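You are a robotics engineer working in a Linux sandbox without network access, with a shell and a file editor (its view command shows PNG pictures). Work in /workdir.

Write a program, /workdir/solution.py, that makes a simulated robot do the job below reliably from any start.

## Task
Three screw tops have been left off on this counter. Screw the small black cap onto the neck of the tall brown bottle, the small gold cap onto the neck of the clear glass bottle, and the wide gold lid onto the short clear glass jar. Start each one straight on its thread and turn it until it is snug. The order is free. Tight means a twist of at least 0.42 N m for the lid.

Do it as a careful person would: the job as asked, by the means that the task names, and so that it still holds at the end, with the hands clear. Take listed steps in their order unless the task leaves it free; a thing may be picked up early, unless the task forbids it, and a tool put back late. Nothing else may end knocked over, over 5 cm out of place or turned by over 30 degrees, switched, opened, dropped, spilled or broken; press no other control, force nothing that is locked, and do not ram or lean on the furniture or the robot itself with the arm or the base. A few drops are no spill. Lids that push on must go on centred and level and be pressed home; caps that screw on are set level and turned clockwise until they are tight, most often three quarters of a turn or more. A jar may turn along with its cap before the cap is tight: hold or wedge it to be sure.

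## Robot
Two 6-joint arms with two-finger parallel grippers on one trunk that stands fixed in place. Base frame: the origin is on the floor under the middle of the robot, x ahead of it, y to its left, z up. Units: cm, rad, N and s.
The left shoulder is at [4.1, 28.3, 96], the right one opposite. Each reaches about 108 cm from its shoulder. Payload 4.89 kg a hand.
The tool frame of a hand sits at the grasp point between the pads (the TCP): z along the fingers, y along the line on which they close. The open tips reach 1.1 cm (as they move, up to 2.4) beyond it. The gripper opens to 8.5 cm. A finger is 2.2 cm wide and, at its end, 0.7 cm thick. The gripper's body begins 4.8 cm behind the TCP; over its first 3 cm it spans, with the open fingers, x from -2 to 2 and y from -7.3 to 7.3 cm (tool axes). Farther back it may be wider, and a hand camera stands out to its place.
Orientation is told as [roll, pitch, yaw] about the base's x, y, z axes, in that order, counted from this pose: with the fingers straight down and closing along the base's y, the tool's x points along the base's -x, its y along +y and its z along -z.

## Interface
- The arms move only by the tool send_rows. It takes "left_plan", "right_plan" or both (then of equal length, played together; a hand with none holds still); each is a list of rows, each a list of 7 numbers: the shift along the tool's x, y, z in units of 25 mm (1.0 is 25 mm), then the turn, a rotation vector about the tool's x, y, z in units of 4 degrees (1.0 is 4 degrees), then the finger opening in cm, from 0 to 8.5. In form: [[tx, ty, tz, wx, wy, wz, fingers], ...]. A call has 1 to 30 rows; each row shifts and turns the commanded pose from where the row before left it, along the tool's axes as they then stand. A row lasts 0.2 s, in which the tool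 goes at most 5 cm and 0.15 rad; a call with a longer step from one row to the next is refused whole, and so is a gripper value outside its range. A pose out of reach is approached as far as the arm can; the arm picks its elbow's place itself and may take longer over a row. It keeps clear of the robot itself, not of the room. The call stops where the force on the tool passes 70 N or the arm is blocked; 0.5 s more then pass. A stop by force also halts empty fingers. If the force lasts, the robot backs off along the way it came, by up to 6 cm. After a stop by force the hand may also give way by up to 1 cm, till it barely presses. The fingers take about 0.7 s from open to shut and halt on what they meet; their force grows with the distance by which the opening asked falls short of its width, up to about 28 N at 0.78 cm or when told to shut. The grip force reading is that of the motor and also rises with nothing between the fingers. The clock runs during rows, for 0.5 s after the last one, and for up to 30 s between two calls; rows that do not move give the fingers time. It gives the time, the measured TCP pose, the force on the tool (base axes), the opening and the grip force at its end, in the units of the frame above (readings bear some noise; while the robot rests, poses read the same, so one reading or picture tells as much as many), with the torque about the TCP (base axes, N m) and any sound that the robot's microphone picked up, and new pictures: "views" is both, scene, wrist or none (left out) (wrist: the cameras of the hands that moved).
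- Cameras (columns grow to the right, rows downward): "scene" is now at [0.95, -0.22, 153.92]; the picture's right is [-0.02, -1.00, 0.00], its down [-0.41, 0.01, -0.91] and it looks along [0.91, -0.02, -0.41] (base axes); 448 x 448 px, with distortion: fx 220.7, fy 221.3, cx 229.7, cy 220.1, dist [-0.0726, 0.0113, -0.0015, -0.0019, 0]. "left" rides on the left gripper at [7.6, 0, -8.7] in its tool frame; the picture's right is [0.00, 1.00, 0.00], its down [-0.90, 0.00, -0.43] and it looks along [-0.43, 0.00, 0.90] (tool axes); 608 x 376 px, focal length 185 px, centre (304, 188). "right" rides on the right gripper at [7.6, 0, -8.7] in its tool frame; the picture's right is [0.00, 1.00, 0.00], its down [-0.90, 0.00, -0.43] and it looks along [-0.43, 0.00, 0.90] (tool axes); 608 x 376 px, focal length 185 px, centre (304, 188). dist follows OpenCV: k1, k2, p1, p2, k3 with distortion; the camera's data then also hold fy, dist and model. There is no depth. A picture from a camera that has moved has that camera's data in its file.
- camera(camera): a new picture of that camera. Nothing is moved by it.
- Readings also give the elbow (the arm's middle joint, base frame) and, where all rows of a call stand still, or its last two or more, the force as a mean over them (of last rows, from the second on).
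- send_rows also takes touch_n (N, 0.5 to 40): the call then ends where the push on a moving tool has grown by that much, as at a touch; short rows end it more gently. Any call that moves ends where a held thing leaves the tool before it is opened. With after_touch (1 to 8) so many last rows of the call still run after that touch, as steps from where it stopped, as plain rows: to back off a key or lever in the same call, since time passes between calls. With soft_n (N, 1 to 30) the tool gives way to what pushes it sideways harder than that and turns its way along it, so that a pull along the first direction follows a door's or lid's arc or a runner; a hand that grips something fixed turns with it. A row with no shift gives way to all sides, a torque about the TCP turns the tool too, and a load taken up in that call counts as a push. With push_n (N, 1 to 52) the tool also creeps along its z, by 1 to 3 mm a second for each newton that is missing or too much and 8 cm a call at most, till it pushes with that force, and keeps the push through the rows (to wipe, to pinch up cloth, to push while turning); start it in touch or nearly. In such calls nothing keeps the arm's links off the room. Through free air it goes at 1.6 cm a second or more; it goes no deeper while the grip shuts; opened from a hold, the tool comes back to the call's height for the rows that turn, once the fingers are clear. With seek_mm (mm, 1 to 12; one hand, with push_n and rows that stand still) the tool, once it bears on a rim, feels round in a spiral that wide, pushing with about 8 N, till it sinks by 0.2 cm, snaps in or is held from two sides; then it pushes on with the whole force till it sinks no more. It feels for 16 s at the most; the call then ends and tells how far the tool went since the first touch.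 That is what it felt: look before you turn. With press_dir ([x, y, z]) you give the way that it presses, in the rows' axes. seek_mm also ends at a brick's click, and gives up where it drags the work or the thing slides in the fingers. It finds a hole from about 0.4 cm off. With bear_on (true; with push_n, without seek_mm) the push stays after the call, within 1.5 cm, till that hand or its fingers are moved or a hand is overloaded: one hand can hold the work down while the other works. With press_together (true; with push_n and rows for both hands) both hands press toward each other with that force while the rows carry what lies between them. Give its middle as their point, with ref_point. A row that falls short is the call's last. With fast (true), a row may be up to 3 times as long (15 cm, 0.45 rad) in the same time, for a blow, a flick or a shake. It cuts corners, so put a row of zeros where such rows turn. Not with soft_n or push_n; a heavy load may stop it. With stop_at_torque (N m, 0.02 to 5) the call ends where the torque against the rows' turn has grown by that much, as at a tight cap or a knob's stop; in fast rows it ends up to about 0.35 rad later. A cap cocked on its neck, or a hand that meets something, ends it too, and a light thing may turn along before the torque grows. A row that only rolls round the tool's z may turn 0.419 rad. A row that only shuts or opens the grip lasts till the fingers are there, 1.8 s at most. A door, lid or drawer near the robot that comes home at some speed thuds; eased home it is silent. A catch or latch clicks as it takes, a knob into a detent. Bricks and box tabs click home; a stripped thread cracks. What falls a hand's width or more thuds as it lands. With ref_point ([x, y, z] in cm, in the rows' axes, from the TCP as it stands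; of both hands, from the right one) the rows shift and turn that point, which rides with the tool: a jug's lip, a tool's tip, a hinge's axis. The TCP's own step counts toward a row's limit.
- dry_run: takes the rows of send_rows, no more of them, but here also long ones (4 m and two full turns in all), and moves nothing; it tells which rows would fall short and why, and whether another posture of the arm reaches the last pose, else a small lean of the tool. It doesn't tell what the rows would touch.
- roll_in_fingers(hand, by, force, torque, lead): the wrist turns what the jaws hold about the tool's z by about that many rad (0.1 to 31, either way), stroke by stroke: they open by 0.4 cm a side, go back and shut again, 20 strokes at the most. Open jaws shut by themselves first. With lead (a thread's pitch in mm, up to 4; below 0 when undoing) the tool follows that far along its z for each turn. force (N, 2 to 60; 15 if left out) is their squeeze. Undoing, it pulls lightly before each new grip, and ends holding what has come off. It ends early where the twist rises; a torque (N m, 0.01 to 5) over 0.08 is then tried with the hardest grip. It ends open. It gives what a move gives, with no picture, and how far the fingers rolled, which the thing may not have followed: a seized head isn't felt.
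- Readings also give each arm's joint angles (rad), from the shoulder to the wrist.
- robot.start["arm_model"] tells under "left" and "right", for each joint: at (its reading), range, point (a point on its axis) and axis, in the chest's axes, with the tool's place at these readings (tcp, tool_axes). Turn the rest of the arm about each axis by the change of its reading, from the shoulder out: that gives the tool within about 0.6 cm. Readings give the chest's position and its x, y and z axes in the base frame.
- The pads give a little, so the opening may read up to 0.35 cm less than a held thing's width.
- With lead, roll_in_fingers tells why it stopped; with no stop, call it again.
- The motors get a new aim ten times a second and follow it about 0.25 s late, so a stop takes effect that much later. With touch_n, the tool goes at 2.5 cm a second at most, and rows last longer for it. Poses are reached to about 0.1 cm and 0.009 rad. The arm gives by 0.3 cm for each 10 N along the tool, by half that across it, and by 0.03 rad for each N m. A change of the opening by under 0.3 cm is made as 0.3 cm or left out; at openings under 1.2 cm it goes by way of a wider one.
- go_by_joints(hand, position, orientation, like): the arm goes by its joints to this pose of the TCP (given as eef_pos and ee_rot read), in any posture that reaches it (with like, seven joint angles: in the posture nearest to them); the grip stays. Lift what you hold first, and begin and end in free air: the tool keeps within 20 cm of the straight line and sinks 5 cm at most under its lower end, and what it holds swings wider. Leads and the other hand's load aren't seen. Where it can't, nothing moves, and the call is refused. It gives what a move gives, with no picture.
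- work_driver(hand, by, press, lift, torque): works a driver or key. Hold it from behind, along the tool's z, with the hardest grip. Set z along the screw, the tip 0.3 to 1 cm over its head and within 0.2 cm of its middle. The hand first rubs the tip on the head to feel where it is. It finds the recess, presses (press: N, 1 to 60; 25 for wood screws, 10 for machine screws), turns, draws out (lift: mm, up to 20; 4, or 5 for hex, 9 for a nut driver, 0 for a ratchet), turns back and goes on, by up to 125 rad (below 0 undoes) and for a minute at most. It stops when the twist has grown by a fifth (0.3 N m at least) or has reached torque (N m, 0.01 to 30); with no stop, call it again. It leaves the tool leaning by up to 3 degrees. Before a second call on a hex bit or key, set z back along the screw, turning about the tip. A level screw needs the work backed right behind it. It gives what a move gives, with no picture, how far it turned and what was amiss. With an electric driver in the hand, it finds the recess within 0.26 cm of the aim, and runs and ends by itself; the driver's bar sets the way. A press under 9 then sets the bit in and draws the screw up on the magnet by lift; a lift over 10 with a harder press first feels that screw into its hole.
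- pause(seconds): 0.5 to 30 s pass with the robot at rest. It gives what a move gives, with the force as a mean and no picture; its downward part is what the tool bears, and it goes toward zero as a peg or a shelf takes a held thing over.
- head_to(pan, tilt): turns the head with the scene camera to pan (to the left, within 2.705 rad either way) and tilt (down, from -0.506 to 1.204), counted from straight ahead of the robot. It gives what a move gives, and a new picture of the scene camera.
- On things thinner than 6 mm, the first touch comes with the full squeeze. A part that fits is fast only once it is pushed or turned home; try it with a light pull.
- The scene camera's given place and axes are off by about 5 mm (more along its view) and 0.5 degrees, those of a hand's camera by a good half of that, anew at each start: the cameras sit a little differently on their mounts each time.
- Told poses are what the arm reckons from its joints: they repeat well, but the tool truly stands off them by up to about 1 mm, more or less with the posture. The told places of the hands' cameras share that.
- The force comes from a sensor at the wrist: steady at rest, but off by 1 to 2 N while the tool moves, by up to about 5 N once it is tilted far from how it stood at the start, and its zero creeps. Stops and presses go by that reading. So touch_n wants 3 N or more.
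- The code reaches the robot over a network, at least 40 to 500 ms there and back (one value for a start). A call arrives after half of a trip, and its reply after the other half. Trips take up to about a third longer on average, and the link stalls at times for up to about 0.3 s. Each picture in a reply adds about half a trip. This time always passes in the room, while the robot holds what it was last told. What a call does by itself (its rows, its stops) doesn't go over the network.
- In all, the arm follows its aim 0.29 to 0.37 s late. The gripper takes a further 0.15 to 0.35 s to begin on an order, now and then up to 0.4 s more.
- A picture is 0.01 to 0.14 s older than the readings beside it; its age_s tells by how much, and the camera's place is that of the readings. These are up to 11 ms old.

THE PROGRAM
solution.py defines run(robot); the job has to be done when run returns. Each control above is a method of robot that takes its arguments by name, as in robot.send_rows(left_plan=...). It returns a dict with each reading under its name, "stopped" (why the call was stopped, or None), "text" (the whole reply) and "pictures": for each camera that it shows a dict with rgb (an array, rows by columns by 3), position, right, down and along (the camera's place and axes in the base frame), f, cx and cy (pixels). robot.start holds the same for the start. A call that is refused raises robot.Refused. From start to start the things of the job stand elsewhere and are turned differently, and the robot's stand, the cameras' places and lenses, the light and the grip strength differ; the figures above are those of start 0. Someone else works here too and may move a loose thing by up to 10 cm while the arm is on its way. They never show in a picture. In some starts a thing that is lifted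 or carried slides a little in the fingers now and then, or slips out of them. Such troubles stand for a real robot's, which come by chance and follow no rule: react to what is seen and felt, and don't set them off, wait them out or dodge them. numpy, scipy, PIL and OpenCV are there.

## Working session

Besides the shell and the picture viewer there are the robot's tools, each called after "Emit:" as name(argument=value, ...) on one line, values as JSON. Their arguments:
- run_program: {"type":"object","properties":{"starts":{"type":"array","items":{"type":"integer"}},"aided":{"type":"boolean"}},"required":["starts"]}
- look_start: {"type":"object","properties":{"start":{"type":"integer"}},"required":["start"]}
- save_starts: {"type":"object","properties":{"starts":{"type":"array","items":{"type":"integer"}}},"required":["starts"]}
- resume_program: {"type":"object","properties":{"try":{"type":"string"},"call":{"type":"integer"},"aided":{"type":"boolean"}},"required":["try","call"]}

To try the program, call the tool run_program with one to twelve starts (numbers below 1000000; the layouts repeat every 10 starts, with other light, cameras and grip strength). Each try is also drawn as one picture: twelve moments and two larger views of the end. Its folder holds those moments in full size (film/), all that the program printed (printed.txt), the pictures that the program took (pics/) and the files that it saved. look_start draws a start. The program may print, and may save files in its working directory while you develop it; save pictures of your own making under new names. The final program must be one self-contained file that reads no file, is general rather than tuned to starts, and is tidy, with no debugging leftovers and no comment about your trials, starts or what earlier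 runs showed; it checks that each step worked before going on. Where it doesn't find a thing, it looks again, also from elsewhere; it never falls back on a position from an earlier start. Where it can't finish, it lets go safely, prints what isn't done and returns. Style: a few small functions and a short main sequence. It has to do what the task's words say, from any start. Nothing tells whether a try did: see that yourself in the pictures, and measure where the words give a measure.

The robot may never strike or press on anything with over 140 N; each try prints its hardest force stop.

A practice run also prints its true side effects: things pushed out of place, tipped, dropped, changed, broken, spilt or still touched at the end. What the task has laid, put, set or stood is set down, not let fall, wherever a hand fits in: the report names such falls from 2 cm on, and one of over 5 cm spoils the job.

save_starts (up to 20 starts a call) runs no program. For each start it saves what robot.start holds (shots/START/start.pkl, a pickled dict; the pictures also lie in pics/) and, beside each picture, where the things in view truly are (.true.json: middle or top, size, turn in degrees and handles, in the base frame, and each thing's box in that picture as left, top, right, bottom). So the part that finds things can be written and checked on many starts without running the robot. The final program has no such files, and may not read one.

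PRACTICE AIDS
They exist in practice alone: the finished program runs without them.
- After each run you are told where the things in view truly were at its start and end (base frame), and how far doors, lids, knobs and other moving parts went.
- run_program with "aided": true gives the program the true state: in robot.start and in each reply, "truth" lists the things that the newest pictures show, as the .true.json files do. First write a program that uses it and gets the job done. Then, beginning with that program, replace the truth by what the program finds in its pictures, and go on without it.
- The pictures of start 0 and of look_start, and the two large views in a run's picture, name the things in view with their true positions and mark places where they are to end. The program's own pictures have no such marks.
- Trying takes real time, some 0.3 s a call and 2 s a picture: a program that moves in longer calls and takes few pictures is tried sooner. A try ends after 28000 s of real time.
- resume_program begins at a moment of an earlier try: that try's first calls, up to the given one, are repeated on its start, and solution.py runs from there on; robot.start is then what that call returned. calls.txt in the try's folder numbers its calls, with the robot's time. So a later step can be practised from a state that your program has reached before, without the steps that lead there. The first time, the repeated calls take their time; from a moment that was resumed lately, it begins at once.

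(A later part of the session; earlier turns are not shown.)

```bash
cd /workdir && cat src/4_*.py src/5_*.py
```

```text
# ---------------------------------------------------------------- planning

CELL = 1.5
STROKE = 60
OVER_ALL = 112.0
TOP_ROLLS = np.r_[-150:0:15, 15:151:15].astype(float)
HEADINGS = np.arange(-70, 71, 5.0)


@dataclass(frozen=True)
class Scene:
    """The feet of the job's things, the counter's front edge, the distance to all else, and the other arm."""
    feet: dict
    edge: float
    clutter: np.ndarray
    arm: np.ndarray = None

    def without(self, *things):
        return replace(self, feet={thing: foot for thing, foot in self.feet.items() if thing not in things})

    def after(self, route):
        return replace(self, feet={**self.feet, route.thing: route.path[-1]})

    def with_arm(self, hand, held_pose, gap):
        """The robot itself keeps a wide berth round an arm's wrist and forearm."""
        spheres = body(hand, held_pose, gap)
        spheres[-6:, 3] += 3
        return replace(self, arm=spheres)

    def at_work(self, route):
        return self.after(route).with_arm(route.hand, route.poses[-1], 2 * route.thing.radius)

    def capped(self, thing):
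        return bool(thing.top) and thing.top not in self.feet


@dataclass(frozen=True)
class Route:
    """A low carry by one hand; the angles are its headings on a vessel and its rolls on a top."""
    hand: str
    thing: Thing
    path: np.ndarray
    angles: np.ndarray
    cost: float

    @property
    def poses(self):
        return gripping(self.hand, self.thing, self.path, self.angles)


def opening(thing):
    return OPEN if thing.top else min(OPEN, 2 * thing.radius + 2)


def gripping(hand, thing, feet, angle):
    """The poses in which a hand holds a thing: a vessel from the side, a top from above.

    Unrolled, the hand leans back from a top; so it reaches further, and past what stands behind the top.
    """
    if thing.top:
        height, short, lean = thing.grip
        return pose(feet + height * UP - short * level(angle), angle, lean, 180)
    poses = pose(feet, swing(hand, feet), 25 * (angle == 0), angle)
    fingers = tool_axes(poses)[..., 2]
    return shifted(poses, (0.4 + apart(fingers, UP)[..., None]) * UP - finger_reach(2 * thing.radius) * fingers)


def way_in(hand, grip):
    """The way to a grip: a pose above all things, one just short of the grip, and the grip."""
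    if sideways(grip):
        near = shifted(grip, 2.5 * UP - 7.2 * level(grip[3]))
        return [shifted(near, (OVER_ALL + 4 - near[2]) * UP - 3 * level(grip[3])), near, grip]
    heights = max(OVER_ALL, grip[2] + 5), grip[2] + 5
    return [*(pointing_down(hand, np.r_[grip[:2], z], grip[5], grip[4]) for z in heights), grip]


def crowding(scene, spheres):
    """The cost of each set of spheres for its nearness to things; infinite if it touches a known one."""
    centres, radii = spheres[..., :3], spheres[..., 3]

    def penalty(distances, weight):
        room = (distances - radii).min(-1)
        return np.where(room > 0.3, weight * np.exp(-room), np.inf)

    rough = ndimage.map_coordinates(scene.clutter, np.moveaxis(centres - MAP_CORNER, -1, 0), order=1, mode='nearest')
    cost = 8 * np.exp(-np.maximum((rough - radii).min(-1), -1))
    for thing, foot in scene.feet.items():
        beside, above = apart(centres, foot), centres[..., 2] - COUNTER
        distances = [np.hypot(np.maximum(beside - radius, 0), np.maximum(above - height, 0)) for radius, height in thing.columns]
        cost += penalty(np.min(distances, 0), 10 if thing.top else 3)
    if scene.arm is not None:
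        cost += penalty((np.linalg.norm(centres[..., None, :] - scene.arm[:, :3], axis=-1) - scene.arm[:, 3]).min(-1), 10)
    return cost


def strain(scene, hand, poses, gap):
    """The cost of each pose for reach and for room; infinite if the arm cannot take it."""
    joints, stretch, _ = posture(hand, poses)
    twist = np.abs(np.abs(joints[..., 5]) - np.pi / 2)
    fine = (stretch > 0.3) & (twist < 1.0) & (sideways(poses) | (np.abs(poses[..., 5]) < ROLL_LIMIT))
    cost = np.full(fine.shape, np.inf)
    if fine.any():
        cost[fine] = crowding(scene, body(hand, poses[fine], gap)) + 4 * np.exp(-stretch[fine] / 1.5) + twist[fine] ** 2
    return cost


def footprint(thing, feet):
    return np.concatenate([feet + UP, np.full(feet.shape[:-1] + (1,), thing.radius)], -1)[..., None, :]


def cheapest_paths(cost, start, entry, turning):
    """Path costs and predecessors on a grid of angle, x and y, from a spot entered at a cost per angle."""
    index = np.arange(cost.size).reshape(cost.shape)
    links = [(np.full(len(entry), cost.size), index[:, start[0], start[1]], entry + 1e-6)]
    moves = [(np.s_[:, 1:], np.s_[:, :-1], 1), (np.s_[:, :, 1:], np.s_[:, :, :-1], 1),
             (np.s_[:, 1:, 1:], np.s_[:, :-1, :-1], 1.41), (np.s_[:, 1:, :-1], np.s_[:, :-1, 1:], 1.41)]
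    for here, there, length in moves + turning * [(np.s_[1:], np.s_[:-1], 3)]:
        links.append((index[here], index[there], length * CELL * 0.1 * (1 + cost[here] + cost[there])))
    heads, tails, weights = (np.concatenate([np.ravel(part) for part in parts]) for parts in zip(*links))
    graph = csr_matrix((weights, (heads, tails)), shape=(cost.size + 1,) * 2)
    return csgraph.dijkstra(graph, False, cost.size, return_predecessors=True)


def find_route(scene, hand, thing, goal_cost, turning=False):
    """The cheapest carry of a thing to a spot, with goal_cost(feet, angles) added; None if there is none."""
    start, scene = scene.feet[thing], scene.without(thing)

    def access(foot, angle):
        way = [resting(hand, bool(thing.top)), *way_in(hand, gripping(hand, thing, foot, angle))]
        return strain(scene.with_arm(OTHER[hand], resting(OTHER[hand]), OPEN), hand, between(way, 3), opening(thing)).max()

    angles = HEADINGS if thing.top else np.r_[TOP_ROLLS, 0]
    entry = np.array([access(start, angle) for angle in angles])
    useful = ndimage.maximum_filter1d(entry < 40, 9 if turning else 1)
    angles, entry = angles[useful], entry[useful]
    if not len(angles):
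        return None
    steps = CELL * np.arange(-70, 71)
    xs = start[0] + steps[(start[0] + steps > scene.edge + 2) & (start[0] + steps < 108) | (steps == 0)]
    ys = start[1] + steps[(np.abs(start[1] + steps) < 50) | (steps == 0)]
    feet = grid(xs, ys, [COUNTER])
    ground = crowding(scene, footprint(thing, feet)) + 2 * np.exp(1.5 * (scene.edge + thing.radius + 1.5 - feet[:, 0]))
    cost = ground + strain(scene, hand, gripping(hand, thing, feet, angles[:, None]), 2 * thing.radius)
    first = np.sum(xs < start[0]), np.sum(ys < start[1])
    total, before = cheapest_paths(cost.reshape(-1, len(xs), len(ys)), first, entry, turning)
    ends = np.flatnonzero(total[:-1] < 60)
    layer, cell = np.divmod(ends, len(feet))
    total = total[ends] + ground[cell] + goal_cost(feet[cell], angles[layer])
    ranked = [(total[i] + access(feet[cell[i]], angles[layer[i]]), i) for i in np.argsort(total)[:60]]
    best, choice = min(ranked, default=(np.inf, None))
    if best > 80:
        return None
    nodes = [ends[choice]]
    while before[nodes[0]] != cost.size:
        nodes.insert(0, before[nodes[0]])
    layer, cell = np.divmod(nodes, len(feet))
    path = np.c_[feet[cell], angles[layer]]
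    path[1:-1] = (path[:-2] + path[1:-1] + path[2:]) / 3
    return Route(hand, thing, path[:, :3], path[:, 3], best)


def screwing(hand, vessel, feet, heading, rise=0, turn=0):
    """The poses of the screwing hand on a top, with its camera turned away from the holding hand."""
    tcp = feet + (vessel.seat + 0.45 + finger_reach(2 * vessel.top.radius) + rise) * UP
    facing = swing(hand, feet)
    return pose(tcp, facing, 0, (facing - heading) % 360 - 180 + turn)


def work_cost(scene, hand, vessel, feet, headings):
    """How hard it is for a hand to screw on the top with the vessel held at each foot and heading."""
    poses = [screwing(hand, vessel, feet, headings, *place) for place in ((4, 0), (0, -STROKE / 2), (0, STROKE / 2))]
    cost = strain(scene.without(vessel, vessel.top), hand, np.array(poses), opening(vessel.top)).max(0)
    return cost if scene.capped(vessel) else cost + 3 * np.exp(vessel.radius + 5.5 - apart(feet, scene.feet[vessel.top]))


def way_to_neck(route):
    """The screwing hand's way from its rest to where it looks down on the held vessel."""
    hand = OTHER[route.hand]
    above = screwing(hand, route.thing, route.path[-1], route.angles[-1], 4)
    return [resting(hand), pointing_down(hand, np.r_[above[:2], max(OVER_ALL, above[2])], above[5]), above]


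def plan_fetch(scene, route):
    """The cost of the screwing hand's moves, and its way on from the held vessel to the top's grip."""
    hand, top, to_neck = OTHER[route.hand], route.thing.top, way_to_neck(route)
    _, high, above = to_neck

    def cost(way):
        steps = between(to_neck + way, 3)
        return strain(scene.at_work(route).without(top), hand, steps, opening(top)).max() + 0.01 * len(steps)

    if scene.capped(route.thing):
        return cost([]), []
    options = []
    for roll, z in product(TOP_ROLLS, {above[2], high[2], high[2] + 4}):
        _, near, grip = way_in(hand, gripping(hand, top, scene.feet[top], roll))
        way = [*(pointing_down(hand, np.r_[place[:2], z], place[5]) for place in (above, grip)), near, grip]
        options.append((cost(way) + 0.1 * (z - above[2]), way))
    return min(options, key=lambda option: option[0])


def pick_cost(scene, hand, top, feet):
    """How hard it is for a hand to pick up a top from each foot."""
    spots, which = np.unique(feet, axis=0, return_inverse=True)
    poses = gripping(hand, top, spots[:, None], TOP_ROLLS[::2])
    return strain(scene.without(top), hand, poses, opening(top)).min(1)[which.ravel()]


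def plan_pass(scene, top, route):
    """The carry by which a job's holding hand brings the top into the other hand's reach."""
    return find_route(scene, route.hand, top, lambda feet, _: pick_cost(scene, OTHER[route.hand], top, feet))


def plan_aside(scene, thing, route):
    """The cheapest carry that takes a thing out of the way of a job's route and of its screwing hand."""
    screwer, vessel = OTHER[route.hand], route.thing
    holder = body(route.hand, np.r_[between(way_in(route.hand, route.poses[0]), 3), route.poses], OPEN)
    worker = body(screwer, screwing(screwer, vessel, route.path[-1], route.angles[-1]), OPEN)
    swept = np.vstack([*holder, worker, footprint(vessel, route.path)[:, 0]])
    swept = swept[swept[:, 2] - swept[:, 3] < COUNTER + thing.height + 1]

    def goal_cost(feet, _):
        spots, which = np.unique(feet, axis=0, return_inverse=True)
        cost = 20 * np.exp(thing.radius - (apart(spots[:, None], swept) - swept[:, 3]).min(1))[which.ravel()]
        return cost + pick_cost(scene.at_work(route), screwer, thing, feet) if thing is vessel.top else cost

    return cheapest(find_route(scene, hand, thing, goal_cost) for hand in SIDE)


def cheapest(plans):
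    return min(filter(None, plans), key=lambda plan: plan.cost, default=None)


@dataclass(frozen=True)
class Job:
    """The carries that clear the way, and the vessel's own route to where its top is screwed on."""
    clearing: list
    route: Route
    cost: float


def plan_job(scene, vessel, holder, aside, cost, limit):
    """A job on a vessel with this hand holding it and these things carried aside; None if over the limit."""
    screwer, top, free = OTHER[holder], vessel.top, scene.without(*aside)
    carries = [(plan_aside, thing) for thing in aside]
    if top in scene.feet and posture(screwer, gripping(screwer, top, scene.feet[top], 0))[1] < 1:
        carries.insert(0, (plan_pass, top))
        cost += 0 if top in aside else np.inf
    cost += sum(10 if thing.top else 4 for _, thing in carries)
    route = cost < limit and find_route(free, holder, vessel, lambda *ends: work_cost(free, screwer, vessel, *ends), True)
    if not route:
        return None
    clearing, cost = [], cost + route.cost
    for planner, thing in carries:
        carry = cost < limit and planner(scene, thing, route)
        if not carry:
            return None
        scene, cost = scene.after(carry), cost + carry.cost
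        clearing.append(carry)
    cost += plan_fetch(scene, route)[0]
    return Job(clearing, route, cost) if cost < limit else None


def choose_job(scene, vessels, attempts):
    """The easiest job on any of the vessels, or None; things are carried aside only where it takes that."""
    best = None
    for count, enough in enumerate((12, 22, 40, 0)):
        for vessel, holder in product(vessels, SIDE):
            for aside in combinations(scene.without(vessel).feet, count):
                best = plan_job(scene, vessel, holder, aside, 5 * attempts[vessel, holder] ** 2, best.cost if best else 150) or best
        if best and best.cost < enough:
            break
    return best


def plan_return(scene, hand, vessel, home):
    """A route that brings a vessel back to its place, or None."""
    route = find_route(scene, hand, vessel, lambda feet, _: np.where(apart(feet, home) < 3, 10 * apart(feet, home), np.inf))
    if route and apart(route.path[-1], home) < CELL:
        route.path[-1] = home
    return route


# ---------------------------------------------------------------- moving

LIFT = 1.0


class Arm:
    """One arm, with the pose and the opening that it was last told, the thing that it holds, and its trail.

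    The trail leads an empty hand back out into free air, and a loaded one back to where it took its load.
    """

    def __init__(self, robot, hand):
        self.robot, self.hand = robot, hand
        self.gap, self.load, self.mount = OPEN, None, None
        self.go_by_joints(resting(hand))

    def call(self, control, **arguments):
        try:
            self.reply = control(**arguments)
        except self.robot.Refused as refusal:
            raise Trouble(f'The {self.hand} arm refused a move: {refusal}') from None

    def read(self, name):
        return np.array(self.reply[f'{self.hand}_{name}'])

    def measured(self):
        return self.read('eef_pos'), Rotation.from_euler('xyz', self.read('ee_rot')).as_matrix() @ FINGERS_DOWN

    def errors(self, poses):
        """How far the tool is from each pose, with a degree counted as a quarter of a cm."""
        tcp, axes = self.measured()
        return np.linalg.norm(poses[..., :3] - tcp, axis=-1) + 10 * np.linalg.norm(tool_axes(poses) - axes, axis=(-2, -1))

    def go_by_joints(self, goal):
        orientation = Rotation.from_matrix(tool_axes(goal) @ FINGERS_DOWN).as_euler('xyz')
        self.call(self.robot.go_by_joints, hand=self.hand, position=goal[:3].tolist(), orientation=orientation.tolist(),
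                  like=posture(self.hand, goal)[0].tolist())
        self.pose, self.aim, self.trail = goal, (goal[:3], tool_axes(goal)), [goal]

    def play(self, rows, views='none', **options):
        plan = [[*map(float, row), float(self.gap)] for row in rows]
        self.call(self.robot.send_rows, **{f'{self.hand}_plan': plan}, views=views, **options)

    def halt_near(self, steps):
        """Takes note that the tool has stopped somewhere along the steps."""
        self.pose, self.aim = np.r_[self.read('eef_pos'), steps[self.errors(steps).argmin(), 3:]], self.measured()

    def play_poses(self, steps, **options):
        rows = []
        for step in steps:
            (tcp, axes), self.aim = self.aim, (step[:3], tool_axes(step))
            shift, turn = (step[:3] - tcp) @ axes, Rotation.from_matrix(axes.T @ self.aim[1]).as_rotvec(degrees=True)
            parts = int(max(np.linalg.norm(shift) / 4.9, np.linalg.norm(turn) / 8.5)) + 1
            rows += [np.r_[shift / 2.5, turn / 4] / parts] * parts
        self.play(rows, **options)

    def settle(self, views='none'):
        self.play(np.zeros((1, 6)), views)
        self.aim = self.measured()

    def send(self, steps, **options):
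        """Goes along a few poses and makes up for drift; tells whether the tool got to the last of them."""
        self.play_poses(steps, **options)
        if not self.reply['stopped'] and 1.2 < self.errors(steps[-1]) < 5:
            self.settle()
            self.play_poses(steps[-1:], **options)
        if self.reply['stopped'] or self.errors(steps[-1]) > 1.2:
            self.halt_near(steps)
            return False
        self.pose = steps[-1]
        return True

    def follow(self, way, pace, turn=8, **options):
        """Goes along the poses at so many cm and degrees a row; tells whether it got there."""
        steps, marks = between([self.pose, *way], pace, turn), between([self.pose, *way], 4.5)
        arrived = all(self.send(steps[i:i + 26], **options) for i in range(0, len(steps), 26))
        self.trail += [*marks[:None if arrived else self.errors(marks).argmin()]]
        if self.load and not self.grips(self.load):
            lost = self.load
            self.open(opening(lost))
            raise Trouble(f'The {lost.name} slipped from the {self.hand} hand.')
        return arrived

    def move(self, *way, pace=4.5):
        if not self.follow(way, pace):
            raise Trouble(f"The {self.hand} arm was held up: {self.reply['stopped'] or 'it fell short'}")

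    def touches(self, goal, force=5, pace=0.3):
        """Creeps to a pose; tells whether it was stopped by a touch, twice at the same place."""
        last = np.inf
        while not self.follow([goal], pace, touch_n=force):
            if np.linalg.norm(self.pose[:3] - last) < 0.2:
                return True
            last = self.pose[:3]
        return False

    def creep(self, goal):
        if self.touches(goal, 8, 0.5):
            raise Trouble(f'The {self.hand} hand met something on its way.')

    def press(self, force, **options):
        self.play(np.zeros((5, 6)), push_n=force, **options)
        self.halt_near(self.pose[None])

    def grips(self, thing):
        return abs(self.read('finger_gap') + 0.1 - 2 * thing.radius) < 0.3

    def open(self, gap):
        self.gap, self.load = gap, None
        self.play(np.zeros((1, 6)))
        self.trail = way_in(self.hand, self.pose)

    def shut(self, thing):
        self.gap = 0
        self.play(np.zeros((1, 6)))
        if not self.grips(thing):
            self.open(opening(thing))
            raise Trouble(f'The {self.hand} hand missed the {thing.name}.')
        self.load, self.trail = thing, [self.pose]

    def look(self):
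        self.settle('wrist')
        return View(self.reply['pictures'][self.hand], *self.aim, self.mount)

    def set_down(self):
        """Lowers the load until it is borne, and lets go."""
        self.touches(shifted(self.pose, -(LIFT + 1.6) * UP))
        self.open(opening(self.load))

    def withdraw(self):
        """Puts down what the hand holds, and takes it back along its trail to its rest."""
        if self.load and self.pose[2] > self.trail[0][2] + 2 * LIFT:
            back = [place for place in self.trail[::-1] if place[2] > self.trail[0][2] + LIFT]
            self.move(*back, shifted(self.trail[0], LIFT * UP), pace=2.5)
        if self.load:
            self.set_down()
        self.move(*self.trail[::-1])
        self.gap, self.trail = OPEN, [self.pose]
        self.move(resting(self.hand, sideways(self.pose)))
        self.trail = [self.pose]

    def turn_wrist(self, from_side):
        """At rest, gets ready for a grip from the side or from above."""
        if sideways(self.pose) != from_side:
            self.go_by_joints(resting(self.hand, from_side))
```

```bash
cd /workdir && cat src/6_*.py
```

```text
# ---------------------------------------------------------------- the steps of the job

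SNUG, TIGHT = 0.46, 0.56
LOOKOUTS = ((((71, 38, 118), 0, 25), ((71, 13, 118), 0, 25), ((80, 26, 122), -15, 20)),
            (((78, 44, 119), -20, 15), ((84, 8, 119), -25, 20), ((66, 24, 116), 0, 35)))


def look_over(arm, lookouts):
    """Views of the counter from one hand; its first ones also tell how its camera is mounted."""
    side, views = SIDE[arm.hand], []
    arm.turn_wrist(False)
    for (x, y, z), heading, lean in lookouts:
        arm.move(pose([x, y * side, z], heading * side, lean, 0))
        views.append(arm.look())
    arm.trail = [resting(arm.hand)]
    arm.withdraw()
    if arm.mount is None:
        arm.mount = calibrate(views)
        for view in views:
            view.remount(arm.mount)
    return views


def survey(arms, tight):
    """Finds the loose tops, the vessels and all else on the counter, from further places if one is missing."""
    things = [vessel.top for vessel in VESSELS[::-1] if vessel not in tight] + [*VESSELS]
    feet, all_views = {}, []
    for lookouts in LOOKOUTS:
        views = [view for arm in arms.values() for view in look_over(arm, lookouts)]
        all_views += views
        for thing in things:
            if thing not in feet and (foot := search(views, thing, feet)) is not None:
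                feet[thing] = foot
        if len(feet) == len(things):
            break
    return Scene(feet, *map_counter(all_views, feet))


def take(arm, scene, thing, angle):
    """From above, closes the hand on a thing, looking again on the way; gives the thing's foot."""
    foot, views = scene.feet[thing], []

    def way():
        return way_in(arm.hand, gripping(arm.hand, thing, foot, angle))

    arm.gap = opening(thing)
    if apart(arm.pose, foot) > 1:
        arm.move(way()[0])
    for part in (0.5, 1, 1) if thing.top else (1, 1):
        views.append(arm.look())
        foot = find_again(views, thing, foot, scene.capped(thing))
        high, near, _ = way()
        arm.creep(high + part * (near - high))
    arm.creep(way()[2])
    arm.shut(thing)
    return foot


def carry(arm, poses):
    """Carries the load low over the counter, sets it down and lets go."""
    if len(poses) > 1:
        arm.move(*shifted(np.array([arm.pose, *poses[1:]]), LIFT * UP), pace=1.6)
        arm.set_down()
    else:
        arm.open(opening(arm.load))


def move_thing(arm, scene, route):
    arm.turn_wrist(bool(route.thing.top))
    take(arm, scene, route.thing, route.angles[0])
    carry(arm, route.poses)
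    arm.withdraw()


def hold(holder, screwer, vessel, foot, capped):
    """Gets the holding hand squarely round the vessel, as the other hand sees it; gives the vessel's foot."""
    for _ in range(3):
        foot = find_again([screwer.look()], vessel, foot, capped, 2.4)
        along = level(holder.pose[3])
        shortfall = (foot - holder.pose[:3]) @ along - vessel.grip[1]
        if abs(shortfall) < 0.6:
            return foot
        holder.open(OPEN)
        holder.creep(shifted(holder.pose, shortfall * along))
        holder.shut(vessel)
    raise Trouble(f'The {vessel.name} does not stay in the {holder.hand} hand.')


def set_on(arm, vessel, foot, heading):
    """Lowers the held top level on to the neck until it sinks to the thread, and lets go."""
    seat = screwing(arm.hand, vessel, foot, heading, 0.2)
    for reach in (5, 8):
        arm.move(shifted(seat, 2.2 * UP))
        seat[:3] = foot + (vessel.seat + 0.15) * UP - tool_axes(seat) @ find_held(arm.look(), vessel.top)
        arm.move(shifted(seat, 1.6 * UP))
        if not arm.touches(shifted(seat, -UP), 4, 0.2):
            break
        for options in ({}, {'seek_mm': reach}):
            arm.press(6, **options)
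            if arm.pose[2] < seat[2] + 0.4:
                arm.open(opening(vessel.top))
                return
    raise Trouble(f'The {vessel.top.name} did not find the neck.')


def stroke(arm, top, start, end, torque):
    """Turns the top once, but no further than to this twist, and lets go; tells whether it ran free."""
    arm.move(start)
    arm.shut(top)
    free = arm.follow([end], 1, 7, stop_at_torque=torque)
    arm.open(2 * top.radius + 1)
    return free


def run_down(arm, top, start, end):
    """Turns the top clockwise to the end of its thread; one that binds too soon is undone again."""
    for count in range(12):
        if stroke(arm, top, start, end, 0.2):
            continue
        if count * STROKE + arm.pose[5] - start[5] > 150:
            return
        for _ in range(360 // STROKE):
            stroke(arm, top, end, start, 1.0)
        break
    raise Trouble(f'The {top.name} did not run down its thread.')


def tighten(arm, top, start, end):
    """Turns the top on in small steps until the wrist feels that it is tight."""
    arm.move(start)
    zero, twist = arm.read('ft_torque')[2], 0
    arm.shut(top)
    while twist < TIGHT and arm.pose[5] < end[5]:
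        arm.move(arm.pose + [0, 0, 0, 0, 0, np.clip((TIGHT - twist) / 0.03, 1.5, 8)])
        twist = max(twist, arm.read('ft_torque')[2] - zero)
    arm.open(opening(top))
    if twist < SNUG:
        raise Trouble(f'The {top.name} took only {twist:.2f} N m.')


def screw_on(holder, screwer, scene, route):
    """With the vessel in the holding hand, fetches its top, sets it on and turns it tight."""
    vessel, heading = route.thing, route.angles[-1]
    screwer.gap = opening(vessel.top)
    screwer.move(*way_to_neck(route))
    foot = hold(holder, screwer, vessel, route.path[-1], scene.capped(vessel))
    if not scene.capped(vessel):
        over, raised, near, grip = plan_fetch(scene, route)[1]
        screwer.move(over, raised)
        take(screwer, scene, vessel.top, grip[5])
        screwer.move(near, raised, over, pace=2.5)
        set_on(screwer, vessel, foot, heading)
        screwer.move(screwing(screwer.hand, vessel, foot, heading, 4))
        foot = (foot + find_again([screwer.look()], vessel, foot, True)) / 2
    start, end = (screwing(screwer.hand, vessel, foot, heading, 0, turn) for turn in (-STROKE / 2, STROKE / 2))
    screwer.move(shifted(start, 3 * UP))
    screwer.creep(start)
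    run_down(screwer, vessel.top, start, end)
    tighten(screwer, vessel.top, start, end)


def do_job(arms, scene, job, tight):
    for route in job.clearing:
        move_thing(arms[route.hand], scene, route)
        scene = scene.after(route)
    route, vessel = job.route, job.route.thing
    holder, screwer = arms[route.hand], arms[OTHER[route.hand]]
    screwer.turn_wrist(False)
    holder.turn_wrist(True)
    route.path[0] = take(holder, scene, vessel, route.angles[0])
    carry(holder, route.poses)
    holder.move(route.poses[-1])
    holder.shut(vessel)
    screw_on(holder, screwer, scene, route)
    tight.add(vessel)
    screwer.withdraw()
    carry(holder, route.poses[::-1])
    holder.withdraw()


def let_go(arms):
    """Withdraws both hands, the upper one first; tells whether they got clear."""
    for _ in range(3):
        try:
            for arm in sorted(arms.values(), key=lambda arm: sideways(arm.pose)):
                arm.withdraw()
            return True
        except Trouble as trouble:
            print(trouble)
    return False


def run(robot):
    arms = {hand: Arm(robot, hand) for hand in SIDE}
    homes, tight, attempts, astray = {}, set(), Counter(), []
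    for _ in range(16):
        try:
            scene = survey(arms, tight)
            homes = {**scene.feet, **homes}
            seen = [vessel for vessel in VESSELS if vessel in scene.feet]
            astray = [vessel for vessel in seen if apart(scene.feet[vessel], homes[vessel]) > 3.5]
            waiting = [v for v in seen if v not in tight and sum(attempts[v, hand] for hand in SIDE) < 4]
            if job := choose_job(scene, waiting, attempts):
                attempts[job.route.thing, job.route.hand] += 1
                do_job(arms, scene, job, tight)
            elif route := cheapest(plan_return(scene, hand, v, homes[v]) for hand in SIDE for v in astray):
                move_thing(arms[route.hand], scene, route)
            else:
                break
        except Trouble as trouble:
            print(trouble)
            if not let_go(arms):
                break
    for vessel in VESSELS:
        print(f"The {vessel.top.name} is {'' if vessel in tight else 'NOT '}tight on the {vessel.name}"
              f"{', which is NOT back in its place' if vessel in astray else ''}.")
```

```bash
cd /workdir && grep -n -i -E "truth|open\(.*['\"]|pickle|import os|inject" solution.py | head; awk '{ if (length($0) > m) m = length($0) } END { print "max line", m }' solution.py; python -m pyflakes solution.py 2>&1 | head; cp solution.py final_a.py
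```

```text
max line 132
python3.13: No module named pyflakes
```

Emit:
run_program(starts=[100,101,102,103,104,105,106,107,108,109,110,111])

```text
start 100: the program ran to its end; ended at 694 s after 318 calls; force stops 0; side effects: none; picture: runs/017_start100/film.png
truly, at the start (base frame, cm): almond oil bottle middle [94.7, 9.5, 97.4], turned 118.0 degrees; gift bottle middle [82.1, -14.8, 94.4], turned -129.0 degrees; empty salt jar middle [84.3, 29.4, 92.1], turned -104.0 degrees
truly, at the end (base frame, cm): almond oil bottle middle [94.9, 9.3, 97.4], turned 119.0 degrees; gift bottle middle [82.1, -14.9, 94.4], turned -130.0 degrees; empty salt jar middle [84.2, 29.3, 92.1], turned -102.0 degrees; lid middle [84.2, 29.3, 95.9], turned 120.0 degrees; lid middle [82.1, -14.9, 100.4], turned 106.0 degrees; salt scoop middle [82.0, 52.0, 90.1], turned -90.0 degrees; stirring stick middle [80.0, -62.0, 88.4], turned -90.0 degrees
truly, parts that move: lotion keg pump slides from 0 (shut) to 25 (open) mm: -0 at the start, -0 to -0 on the way, -0 at the end; essence drawer slides from 0 (shut) to 360 (open) mm: 0 at the start, 0 to 0 on the way, 0 at the end; mould drawer slides from 0 (shut) to 360 (open) mm: 0 at the start, 0 to 0 on the way, 0 at the end
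The left arm refused a move: it found no way there; nothing moved
The black cap is tight on the brown bottle.
The gold cap is tight on the clear bottle.
The gold lid is tight on the jar.

start 101: the program ran to its end; ended at 632 s after 297 calls; force stops 0; side effects: none; picture: runs/017_start101/film.png
truly, at the start (base frame, cm): almond oil bottle middle [92.3, 12.3, 97.4], turned 65.0 degrees; gift bottle middle [83.1, -18.0, 94.4], turned 112.0 degrees; empty salt jar middle [79.4, 26.5, 92.1], turned 162.0 degrees
truly, at the end (base frame, cm): almond oil bottle middle [92.4, 12.3, 97.4], turned 66.0 degrees; gift bottle middle [83.2, -17.9, 94.4], turned 113.0 degrees; empty salt jar middle [79.8, 26.6, 92.1], turned 164.0 degrees; lid middle [79.8, 26.6, 95.9], turned 153.0 degrees; lid middle [83.2, -17.9, 100.4], turned 110.0 degrees; salt scoop middle [82.0, 47.0, 90.1], turned -90.0 degrees; lid middle [92.4, 12.3, 106.4], turned 114.0 degrees
truly, parts that move: lotion keg pump slides from 0 (shut) to 25 (open) mm: -0 at the start, -0 to -0 on the way, -0 at the end; essence drawer slides from 0 (shut) to 360 (open) mm: 0 at the start, 0 to 0 on the way, 0 at the end; mould drawer slides from 0 (shut) to 360 (open) mm: 0 at the start, 0 to 0 on the way, 0 at the end
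The black cap is tight on the brown bottle.
The gold cap is tight on the clear bottle.
The gold lid is tight on the jar.

start 102: the program ran to its end; ended at 743 s after 377 calls; force stops 0; side effects: none; picture: runs/017_start102/film.png
truly, at the start (base frame, cm): almond oil bottle middle [96.9, 1.8, 97.4], turned -100.0 degrees; gift bottle middle [80.6, -13.1, 94.4], turned 171.0 degrees; empty salt jar middle [85.6, 27.8, 92.1], turned 33.0 degrees
truly, at the end (base frame, cm): almond oil bottle middle [96.9, 1.8, 97.4], turned -104.0 degrees; gift bottle middle [80.9, -12.9, 94.4], turned 168.0 degrees; empty salt jar middle [85.9, 27.7, 92.1], turned 32.0 degrees; lid middle [85.9, 27.7, 95.9], turned 138.0 degrees; lid middle [80.9, -12.9, 100.4], turned 92.0 degrees; salt scoop middle [82.0, 52.0, 90.1], turned -90.0 degrees; stirring stick middle [80.0, -62.0, 88.4], turned -90.0 degrees
truly, parts that move: lotion keg pump slides from 0 (shut) to 25 (open) mm: -0 at the start, -0 to -0 on the way, -0 at the end; essence drawer slides from 0 (shut) to 360 (open) mm: 0 at the start, 0 to 0 on the way, 0 at the end; mould drawer slides from 0 (shut) to 360 (open) mm: 0 at the start, 0 to 0 on the way, 0 at the end
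The clear bottle is not where it was.
The black cap is tight on the brown bottle.
The gold cap is tight on the clear bottle.
The gold lid is tight on the jar.

start 103: the program ran to its end; ended at 812 s after 372 calls; force stops 0; side effects: none; picture: runs/017_start103/film.png
truly, at the start (base frame, cm): almond oil bottle middle [101.9, 0.4, 97.4], turned 8.0 degrees; gift bottle middle [80.4, -10.6, 94.4], turned 149.0 degrees; empty salt jar middle [78.1, 29.7, 92.1], turned 106.0 degrees; lid middle [82.0, -23.0, 88.8], turned 0.0 degrees
truly, at the end (base frame, cm): almond oil bottle middle [102.4, 0.4, 97.4], turned 4.0 degrees; gift bottle middle [80.6, -10.6, 94.4], turned 148.0 degrees; empty salt jar middle [78.2, 29.7, 92.1], turned 106.0 degrees; lid middle [78.2, 29.7, 95.9], turned 142.0 degrees; salt scoop middle [82.0, 52.0, 90.1], turned -90.0 degrees; lid middle [80.6, -10.6, 100.4], turned 107.0 degrees; stirring stick middle [80.0, -62.0, 88.4], turned -90.0 degrees
truly, parts that move: lotion keg pump slides from 0 (shut) to 25 (open) mm: -0 at the start, -0 to -0 on the way, -0 at the end; essence drawer slides from 0 (shut) to 360 (open) mm: 0 at the start, 0 to 0 on the way, 0 at the end; mould drawer slides from 0 (shut) to 360 (open) mm: 0 at the start, 0 to 0 on the way, 0 at the end
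The clear bottle is not where it was.
The black cap is tight on the brown bottle.
The gold cap is tight on the clear bottle.
The gold lid is tight on the jar.

start 104: the program ran to its end; ended at 702 s after 335 calls; force stops 0; side effects: none; picture: runs/017_start104/film.png
truly, at the start (base frame, cm): almond oil bottle middle [71.9, 17.7, 97.4], turned 178.0 degrees; gift bottle middle [86.3, -20.9, 94.4], turned 35.0 degrees; empty salt jar middle [83.0, 20.4, 92.1], turned -166.0 degrees; lid middle [77.0, 8.0, 88.8], turned 0.0 degrees
truly, at the end (base frame, cm): almond oil bottle middle [72.4, 17.8, 97.4], turned 178.0 degrees; gift bottle middle [86.4, -20.9, 94.4], turned 36.0 degrees; empty salt jar middle [83.2, 20.3, 92.1], turned -167.0 degrees; lid middle [72.4, 17.8, 106.4], turned -164.0 degrees; salt scoop middle [77.0, 42.0, 90.1], turned -90.0 degrees; lid middle [86.4, -20.9, 100.4], turned 142.0 degrees; lid middle [83.2, 20.3, 95.9], turned 136.0 degrees; mixing cup middle [93.8, -36.0, 92.0], turned 0.0 degrees
truly, parts that move: lotion keg pump slides from 0 (shut) to 25 (open) mm: -0 at the start, -0 to -0 on the way, -0 at the end; essence drawer slides from 0 (shut) to 360 (open) mm: 0 at the start, 0 to 0 on the way, 0 at the end; mould drawer slides from 0 (shut) to 360 (open) mm: 0 at the start, 0 to 0 on the way, 0 at the end
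The black cap is tight on the brown bottle.
The gold cap is tight on the clear bottle.
The gold lid is tight on the jar.

start 105: the program ran to its end; ended at 944 s after 405 calls; force stops 0; side effects: none; picture: runs/017_start105/film.png
truly, at the start (base frame, cm): almond oil bottle middle [99.1, 2.9, 97.4], turned 176.0 degrees; gift bottle middle [78.6, -42.2, 94.4], turned 29.0 degrees; empty salt jar middle [85.8, 18.8, 92.1], turned -117.0 degrees
truly, at the end (base frame, cm): almond oil bottle middle [99.3, 2.7, 97.4], turned 179.0 degrees; gift bottle middle [78.7, -42.3, 94.4], turned 29.0 degrees; empty salt jar middle [86.1, 18.6, 92.1], turned -119.0 degrees; lid middle [78.7, -42.3, 100.4], turned -4.0 degrees; salt scoop middle [82.0, 42.0, 90.1], turned -90.0 degrees; lid middle [86.1, 18.6, 95.9], turned 109.0 degrees
truly, parts that move: lotion keg pump slides from 0 (shut) to 25 (open) mm: -0 at the start, -0 to -0 on the way, -0 at the end; essence drawer slides from 0 (shut) to 360 (open) mm: 0 at the start, 0 to 0 on the way, 0 at the end; mould drawer slides from 0 (shut) to 360 (open) mm: 0 at the start, 0 to 0 on the way, 0 at the end
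The clear bottle is not where it was.
The black cap is tight on the brown bottle.
The gold cap is tight on the clear bottle.
The gold lid is tight on the jar.

start 106: the program ran to its end; ended at 937 s after 390 calls; force stops 0; side effects: none; picture: runs/017_start106/film.png
truly, at the start (base frame, cm): almond oil bottle middle [96.8, -13.9, 97.4], turned -62.0 degrees; gift bottle middle [82.3, -22.2, 94.4], turned 97.0 degrees; empty salt jar middle [94.4, 18.1, 92.1], turned 159.0 degrees
truly, at the end (base frame, cm): almond oil bottle middle [96.9, -13.9, 97.4], turned -68.0 degrees; gift bottle middle [82.4, -22.2, 94.4], turned 95.0 degrees; empty salt jar middle [94.6, 17.9, 92.1], turned 159.0 degrees; lid middle [82.4, -22.2, 100.4], turned 91.0 degrees; salt scoop middle [87.0, 42.0, 90.1], turned -90.0 degrees
truly, parts that move: lotion keg pump slides from 0 (shut) to 25 (open) mm: -0 at the start, -0 to -0 on the way, -0 at the end; essence drawer slides from 0 (shut) to 360 (open) mm: 0 at the start, 0 to 0 on the way, 0 at the end; mould drawer slides from 0 (shut) to 360 (open) mm: 0 at the start, 0 to 0 on the way, 0 at the end
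The clear bottle is not where it was.
The black cap is tight on the brown bottle.
The gold cap is tight on the clear bottle.
The gold lid is tight on the jar.

start 107: the program ran to its end; ended at 577 s after 293 calls; force stops 0; side effects: none; picture: runs/017_start107/film.png
truly, at the start (base frame, cm): almond oil bottle middle [88.3, 8.7, 97.4], turned 90.0 degrees; gift bottle middle [79.5, -14.2, 94.4], turned -114.0 degrees; empty salt jar middle [81.6, 22.3, 92.1], turned -48.0 degrees
truly, at the end (base frame, cm): almond oil bottle middle [88.6, 8.6, 97.4], turned 79.0 degrees; gift bottle middle [79.5, -14.3, 94.4], turned -114.0 degrees; empty salt jar middle [81.7, 22.2, 92.1], turned -48.0 degrees; salt scoop middle [77.0, 47.0, 90.1], turned -90.0 degrees; lid middle [81.7, 22.2, 95.9], turned -173.0 degrees; lid middle [79.5, -14.3, 100.4], turned 141.0 degrees; stirring stick middle [75.0, -67.0, 88.4], turned -90.0 degrees; lid middle [88.6, 8.6, 106.4], turned 99.0 degrees; dye pot middle [86.0, -63.0, 92.3], turned 0.0 degrees
truly, parts that move: lotion keg pump slides from 0 (shut) to 25 (open) mm: -0 at the start, -0 to -0 on the way, -0 at the end; essence drawer slides from 0 (shut) to 360 (open) mm: 0 at the start, 0 to 0 on the way, 0 at the end; mould drawer slides from 0 (shut) to 360 (open) mm: 0 at the start, 0 to 0 on the way, 0 at the end
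The black cap is tight on the brown bottle.
The gold cap is tight on the clear bottle.
The gold lid is tight on the jar.

start 108: the program ran to its end; ended at 704 s after 343 calls; force stops 0; side effects: none; picture: runs/017_start108/film.png
truly, at the start (base frame, cm): almond oil bottle middle [95.6, -8.7, 97.4], turned 62.0 degrees; gift bottle middle [83.0, -14.7, 94.4], turned 50.0 degrees; empty salt jar middle [83.9, 24.6, 92.1], turned 3.0 degrees; lid middle [82.0, -28.0, 88.8], turned 0.0 degrees
truly, at the end (base frame, cm): almond oil bottle middle [95.8, -8.7, 97.4], turned 69.0 degrees; gift bottle middle [83.3, -14.8, 94.4], turned 49.0 degrees; empty salt jar middle [83.9, 24.6, 92.1], turned 2.0 degrees; lid middle [83.9, 24.6, 95.9], turned 138.0 degrees; salt scoop middle [82.0, 47.0, 90.1], turned -90.0 degrees; lid middle [83.3, -14.8, 100.4], turned 91.0 degrees
truly, parts that move: lotion keg pump slides from 0 (shut) to 25 (open) mm: -0 at the start, -0 to -0 on the way, -0 at the end; essence drawer slides from 0 (shut) to 360 (open) mm: 0 at the start, 0 to 0 on the way, 0 at the end; mould drawer slides from 0 (shut) to 360 (open) mm: 0 at the start, 0 to 0 on the way, 0 at the end
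The black cap is tight on the brown bottle.
The gold cap is tight on the clear bottle.
The gold lid is tight on the jar.

start 109: the program ran to its end; ended at 640 s after 312 calls; force stops 0; side effects: none; picture: runs/017_start109/film.png
truly, at the start (base frame, cm): almond oil bottle middle [96.8, 7.6, 97.4], turned 164.0 degrees; gift bottle middle [91.2, -7.2, 94.4], turned -117.0 degrees; empty salt jar middle [84.0, 24.3, 92.1], turned -46.0 degrees
truly, at the end (base frame, cm): almond oil bottle middle [97.0, 7.5, 97.4], turned 162.0 degrees; gift bottle middle [91.2, -7.2, 94.4], turned -109.0 degrees; empty salt jar middle [84.0, 24.3, 92.1], turned -38.0 degrees; lid middle [84.0, 24.3, 95.9], turned 97.0 degrees; salt scoop middle [82.0, 47.0, 90.1], turned -90.0 degrees
truly, parts that move: lotion keg pump slides from 0 (shut) to 25 (open) mm: -0 at the start, -0 to -0 on the way, -0 at the end; essence drawer slides from 0 (shut) to 360 (open) mm: 0 at the start, 0 to 0 on the way, 0 at the end; mould drawer slides from 0 (shut) to 360 (open) mm: 0 at the start, 0 to 0 on the way, 0 at the end
The black cap is tight on the brown bottle.
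The gold cap is tight on the clear bottle.
The gold lid is tight on the jar.

start 110: the program ran to its end; ended at 584 s after 297 calls; force stops 0; side effects: none; picture: runs/017_start110/film.png
truly, at the start (base frame, cm): almond oil bottle middle [94.7, 9.5, 97.4], turned 118.0 degrees; gift bottle middle [82.1, -14.8, 94.4], turned -129.0 degrees; empty salt jar middle [84.3, 29.4, 92.1], turned -104.0 degrees; lid middle [82.0, 18.0, 88.8], turned 0.0 degrees
truly, at the end (base frame, cm): almond oil bottle middle [95.1, 9.4, 97.4], turned 119.0 degrees; gift bottle middle [82.1, -14.9, 94.4], turned -129.0 degrees; empty salt jar middle [84.4, 29.3, 92.1], turned -100.0 degrees; lid middle [84.4, 29.3, 95.9], turned 120.0 degrees; lid middle [82.1, -14.9, 100.4], turned 107.0 degrees; salt scoop middle [82.0, 52.0, 90.1], turned -90.0 degrees; stirring stick middle [80.0, -62.0, 88.4], turned -90.0 degrees
truly, parts that move: lotion keg pump slides from 0 (shut) to 25 (open) mm: -0 at the start, -0 to -0 on the way, -0 at the end; essence drawer slides from 0 (shut) to 360 (open) mm: 0 at the start, 0 to 0 on the way, 0 at the end; mould drawer slides from 0 (shut) to 360 (open) mm: 0 at the start, 0 to 0 on the way, 0 at the end
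The black cap is tight on the brown bottle.
The gold cap is tight on the clear bottle.
The gold lid is tight on the jar.

start 111: the program ran to its end; ended at 610 s after 297 calls; force stops 0; side effects: none; picture: runs/017_start111/film.png
truly, at the start (base frame, cm): almond oil bottle middle [92.3, 12.3, 97.4], turned 65.0 degrees; gift bottle middle [83.1, -18.0, 94.4], turned 112.0 degrees; empty salt jar middle [79.4, 26.5, 92.1], turned 162.0 degrees
truly, at the end (base frame, cm): almond oil bottle middle [92.4, 12.2, 97.4], turned 65.0 degrees; gift bottle middle [83.2, -18.0, 94.4], turned 113.0 degrees; empty salt jar middle [79.6, 26.5, 92.1], turned 163.0 degrees; lid middle [79.6, 26.5, 95.9], turned 152.0 degrees; lid middle [83.2, -18.0, 100.4], turned 108.0 degrees; salt scoop middle [82.0, 47.0, 90.1], turned -90.0 degrees; lid middle [92.4, 12.2, 106.4], turned 113.0 degrees
truly, parts that move: lotion keg pump slides from 0 (shut) to 25 (open) mm: -0 at the start, -0 to -0 on the way, -0 at the end; essence drawer slides from 0 (shut) to 360 (open) mm: 0 at the start, 0 to 0 on the way, 0 at the end; mould drawer slides from 0 (shut) to 360 (open) mm: 0 at the start, 0 to 0 on the way, 0 at the end
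The black cap is tight on the brown bottle.
The gold cap is tight on the clear bottle.
The gold lid is tight on the jar.
```

View /workdir/runs/017_start106/film.png

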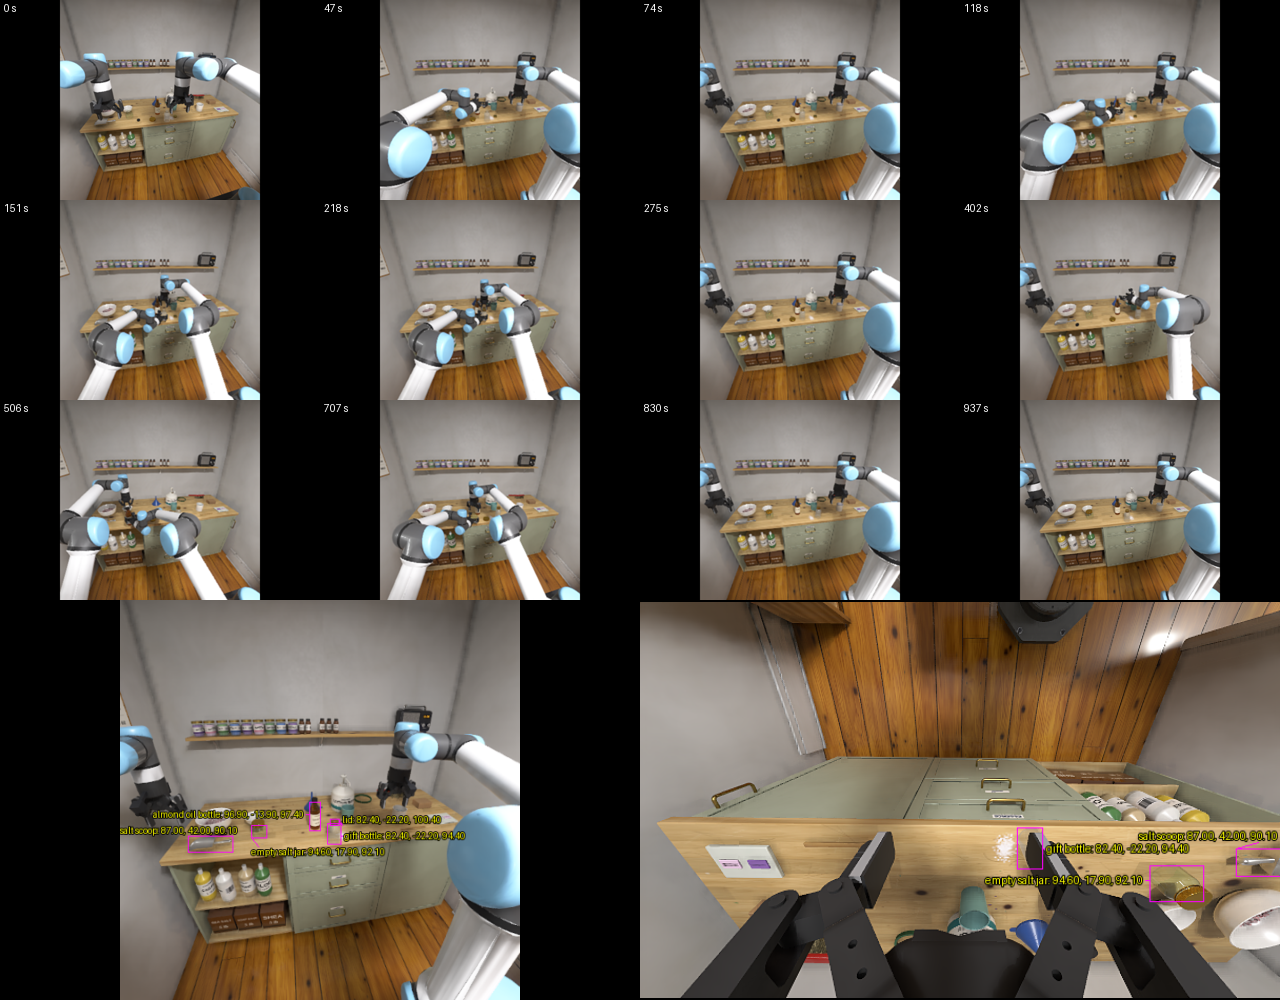

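```bash
cd /workdir; ls runs/017_start100 runs/017_start100/film; grep -n -i -E "go_by|refus" runs/017_start100/calls.txt | cut -c1-330
```

```text
runs/017_start100:
calls.txt
film
film.png
pics
printed.txt
solution.py

runs/017_start100/film:
00_0s.png
01_25s.png
02_60s.png
03_101s.png
04_127s.png
05_161s.png
06_201s.png
07_261s.png
08_329s.png
09_454s.png
10_568s.png
11_694s.png
1:1 1.5 s go_by_joints
2:2 3.4 s go_by_joints
19:19 37.8 s go_by_joints
89:89 194.6 s go_by_joints
120:120 268.5 s go_by_joints
200:200 447.4 s go_by_joints
229:229 507.0 s go_by_joints
301:301 668.3 s go_by_joints
```

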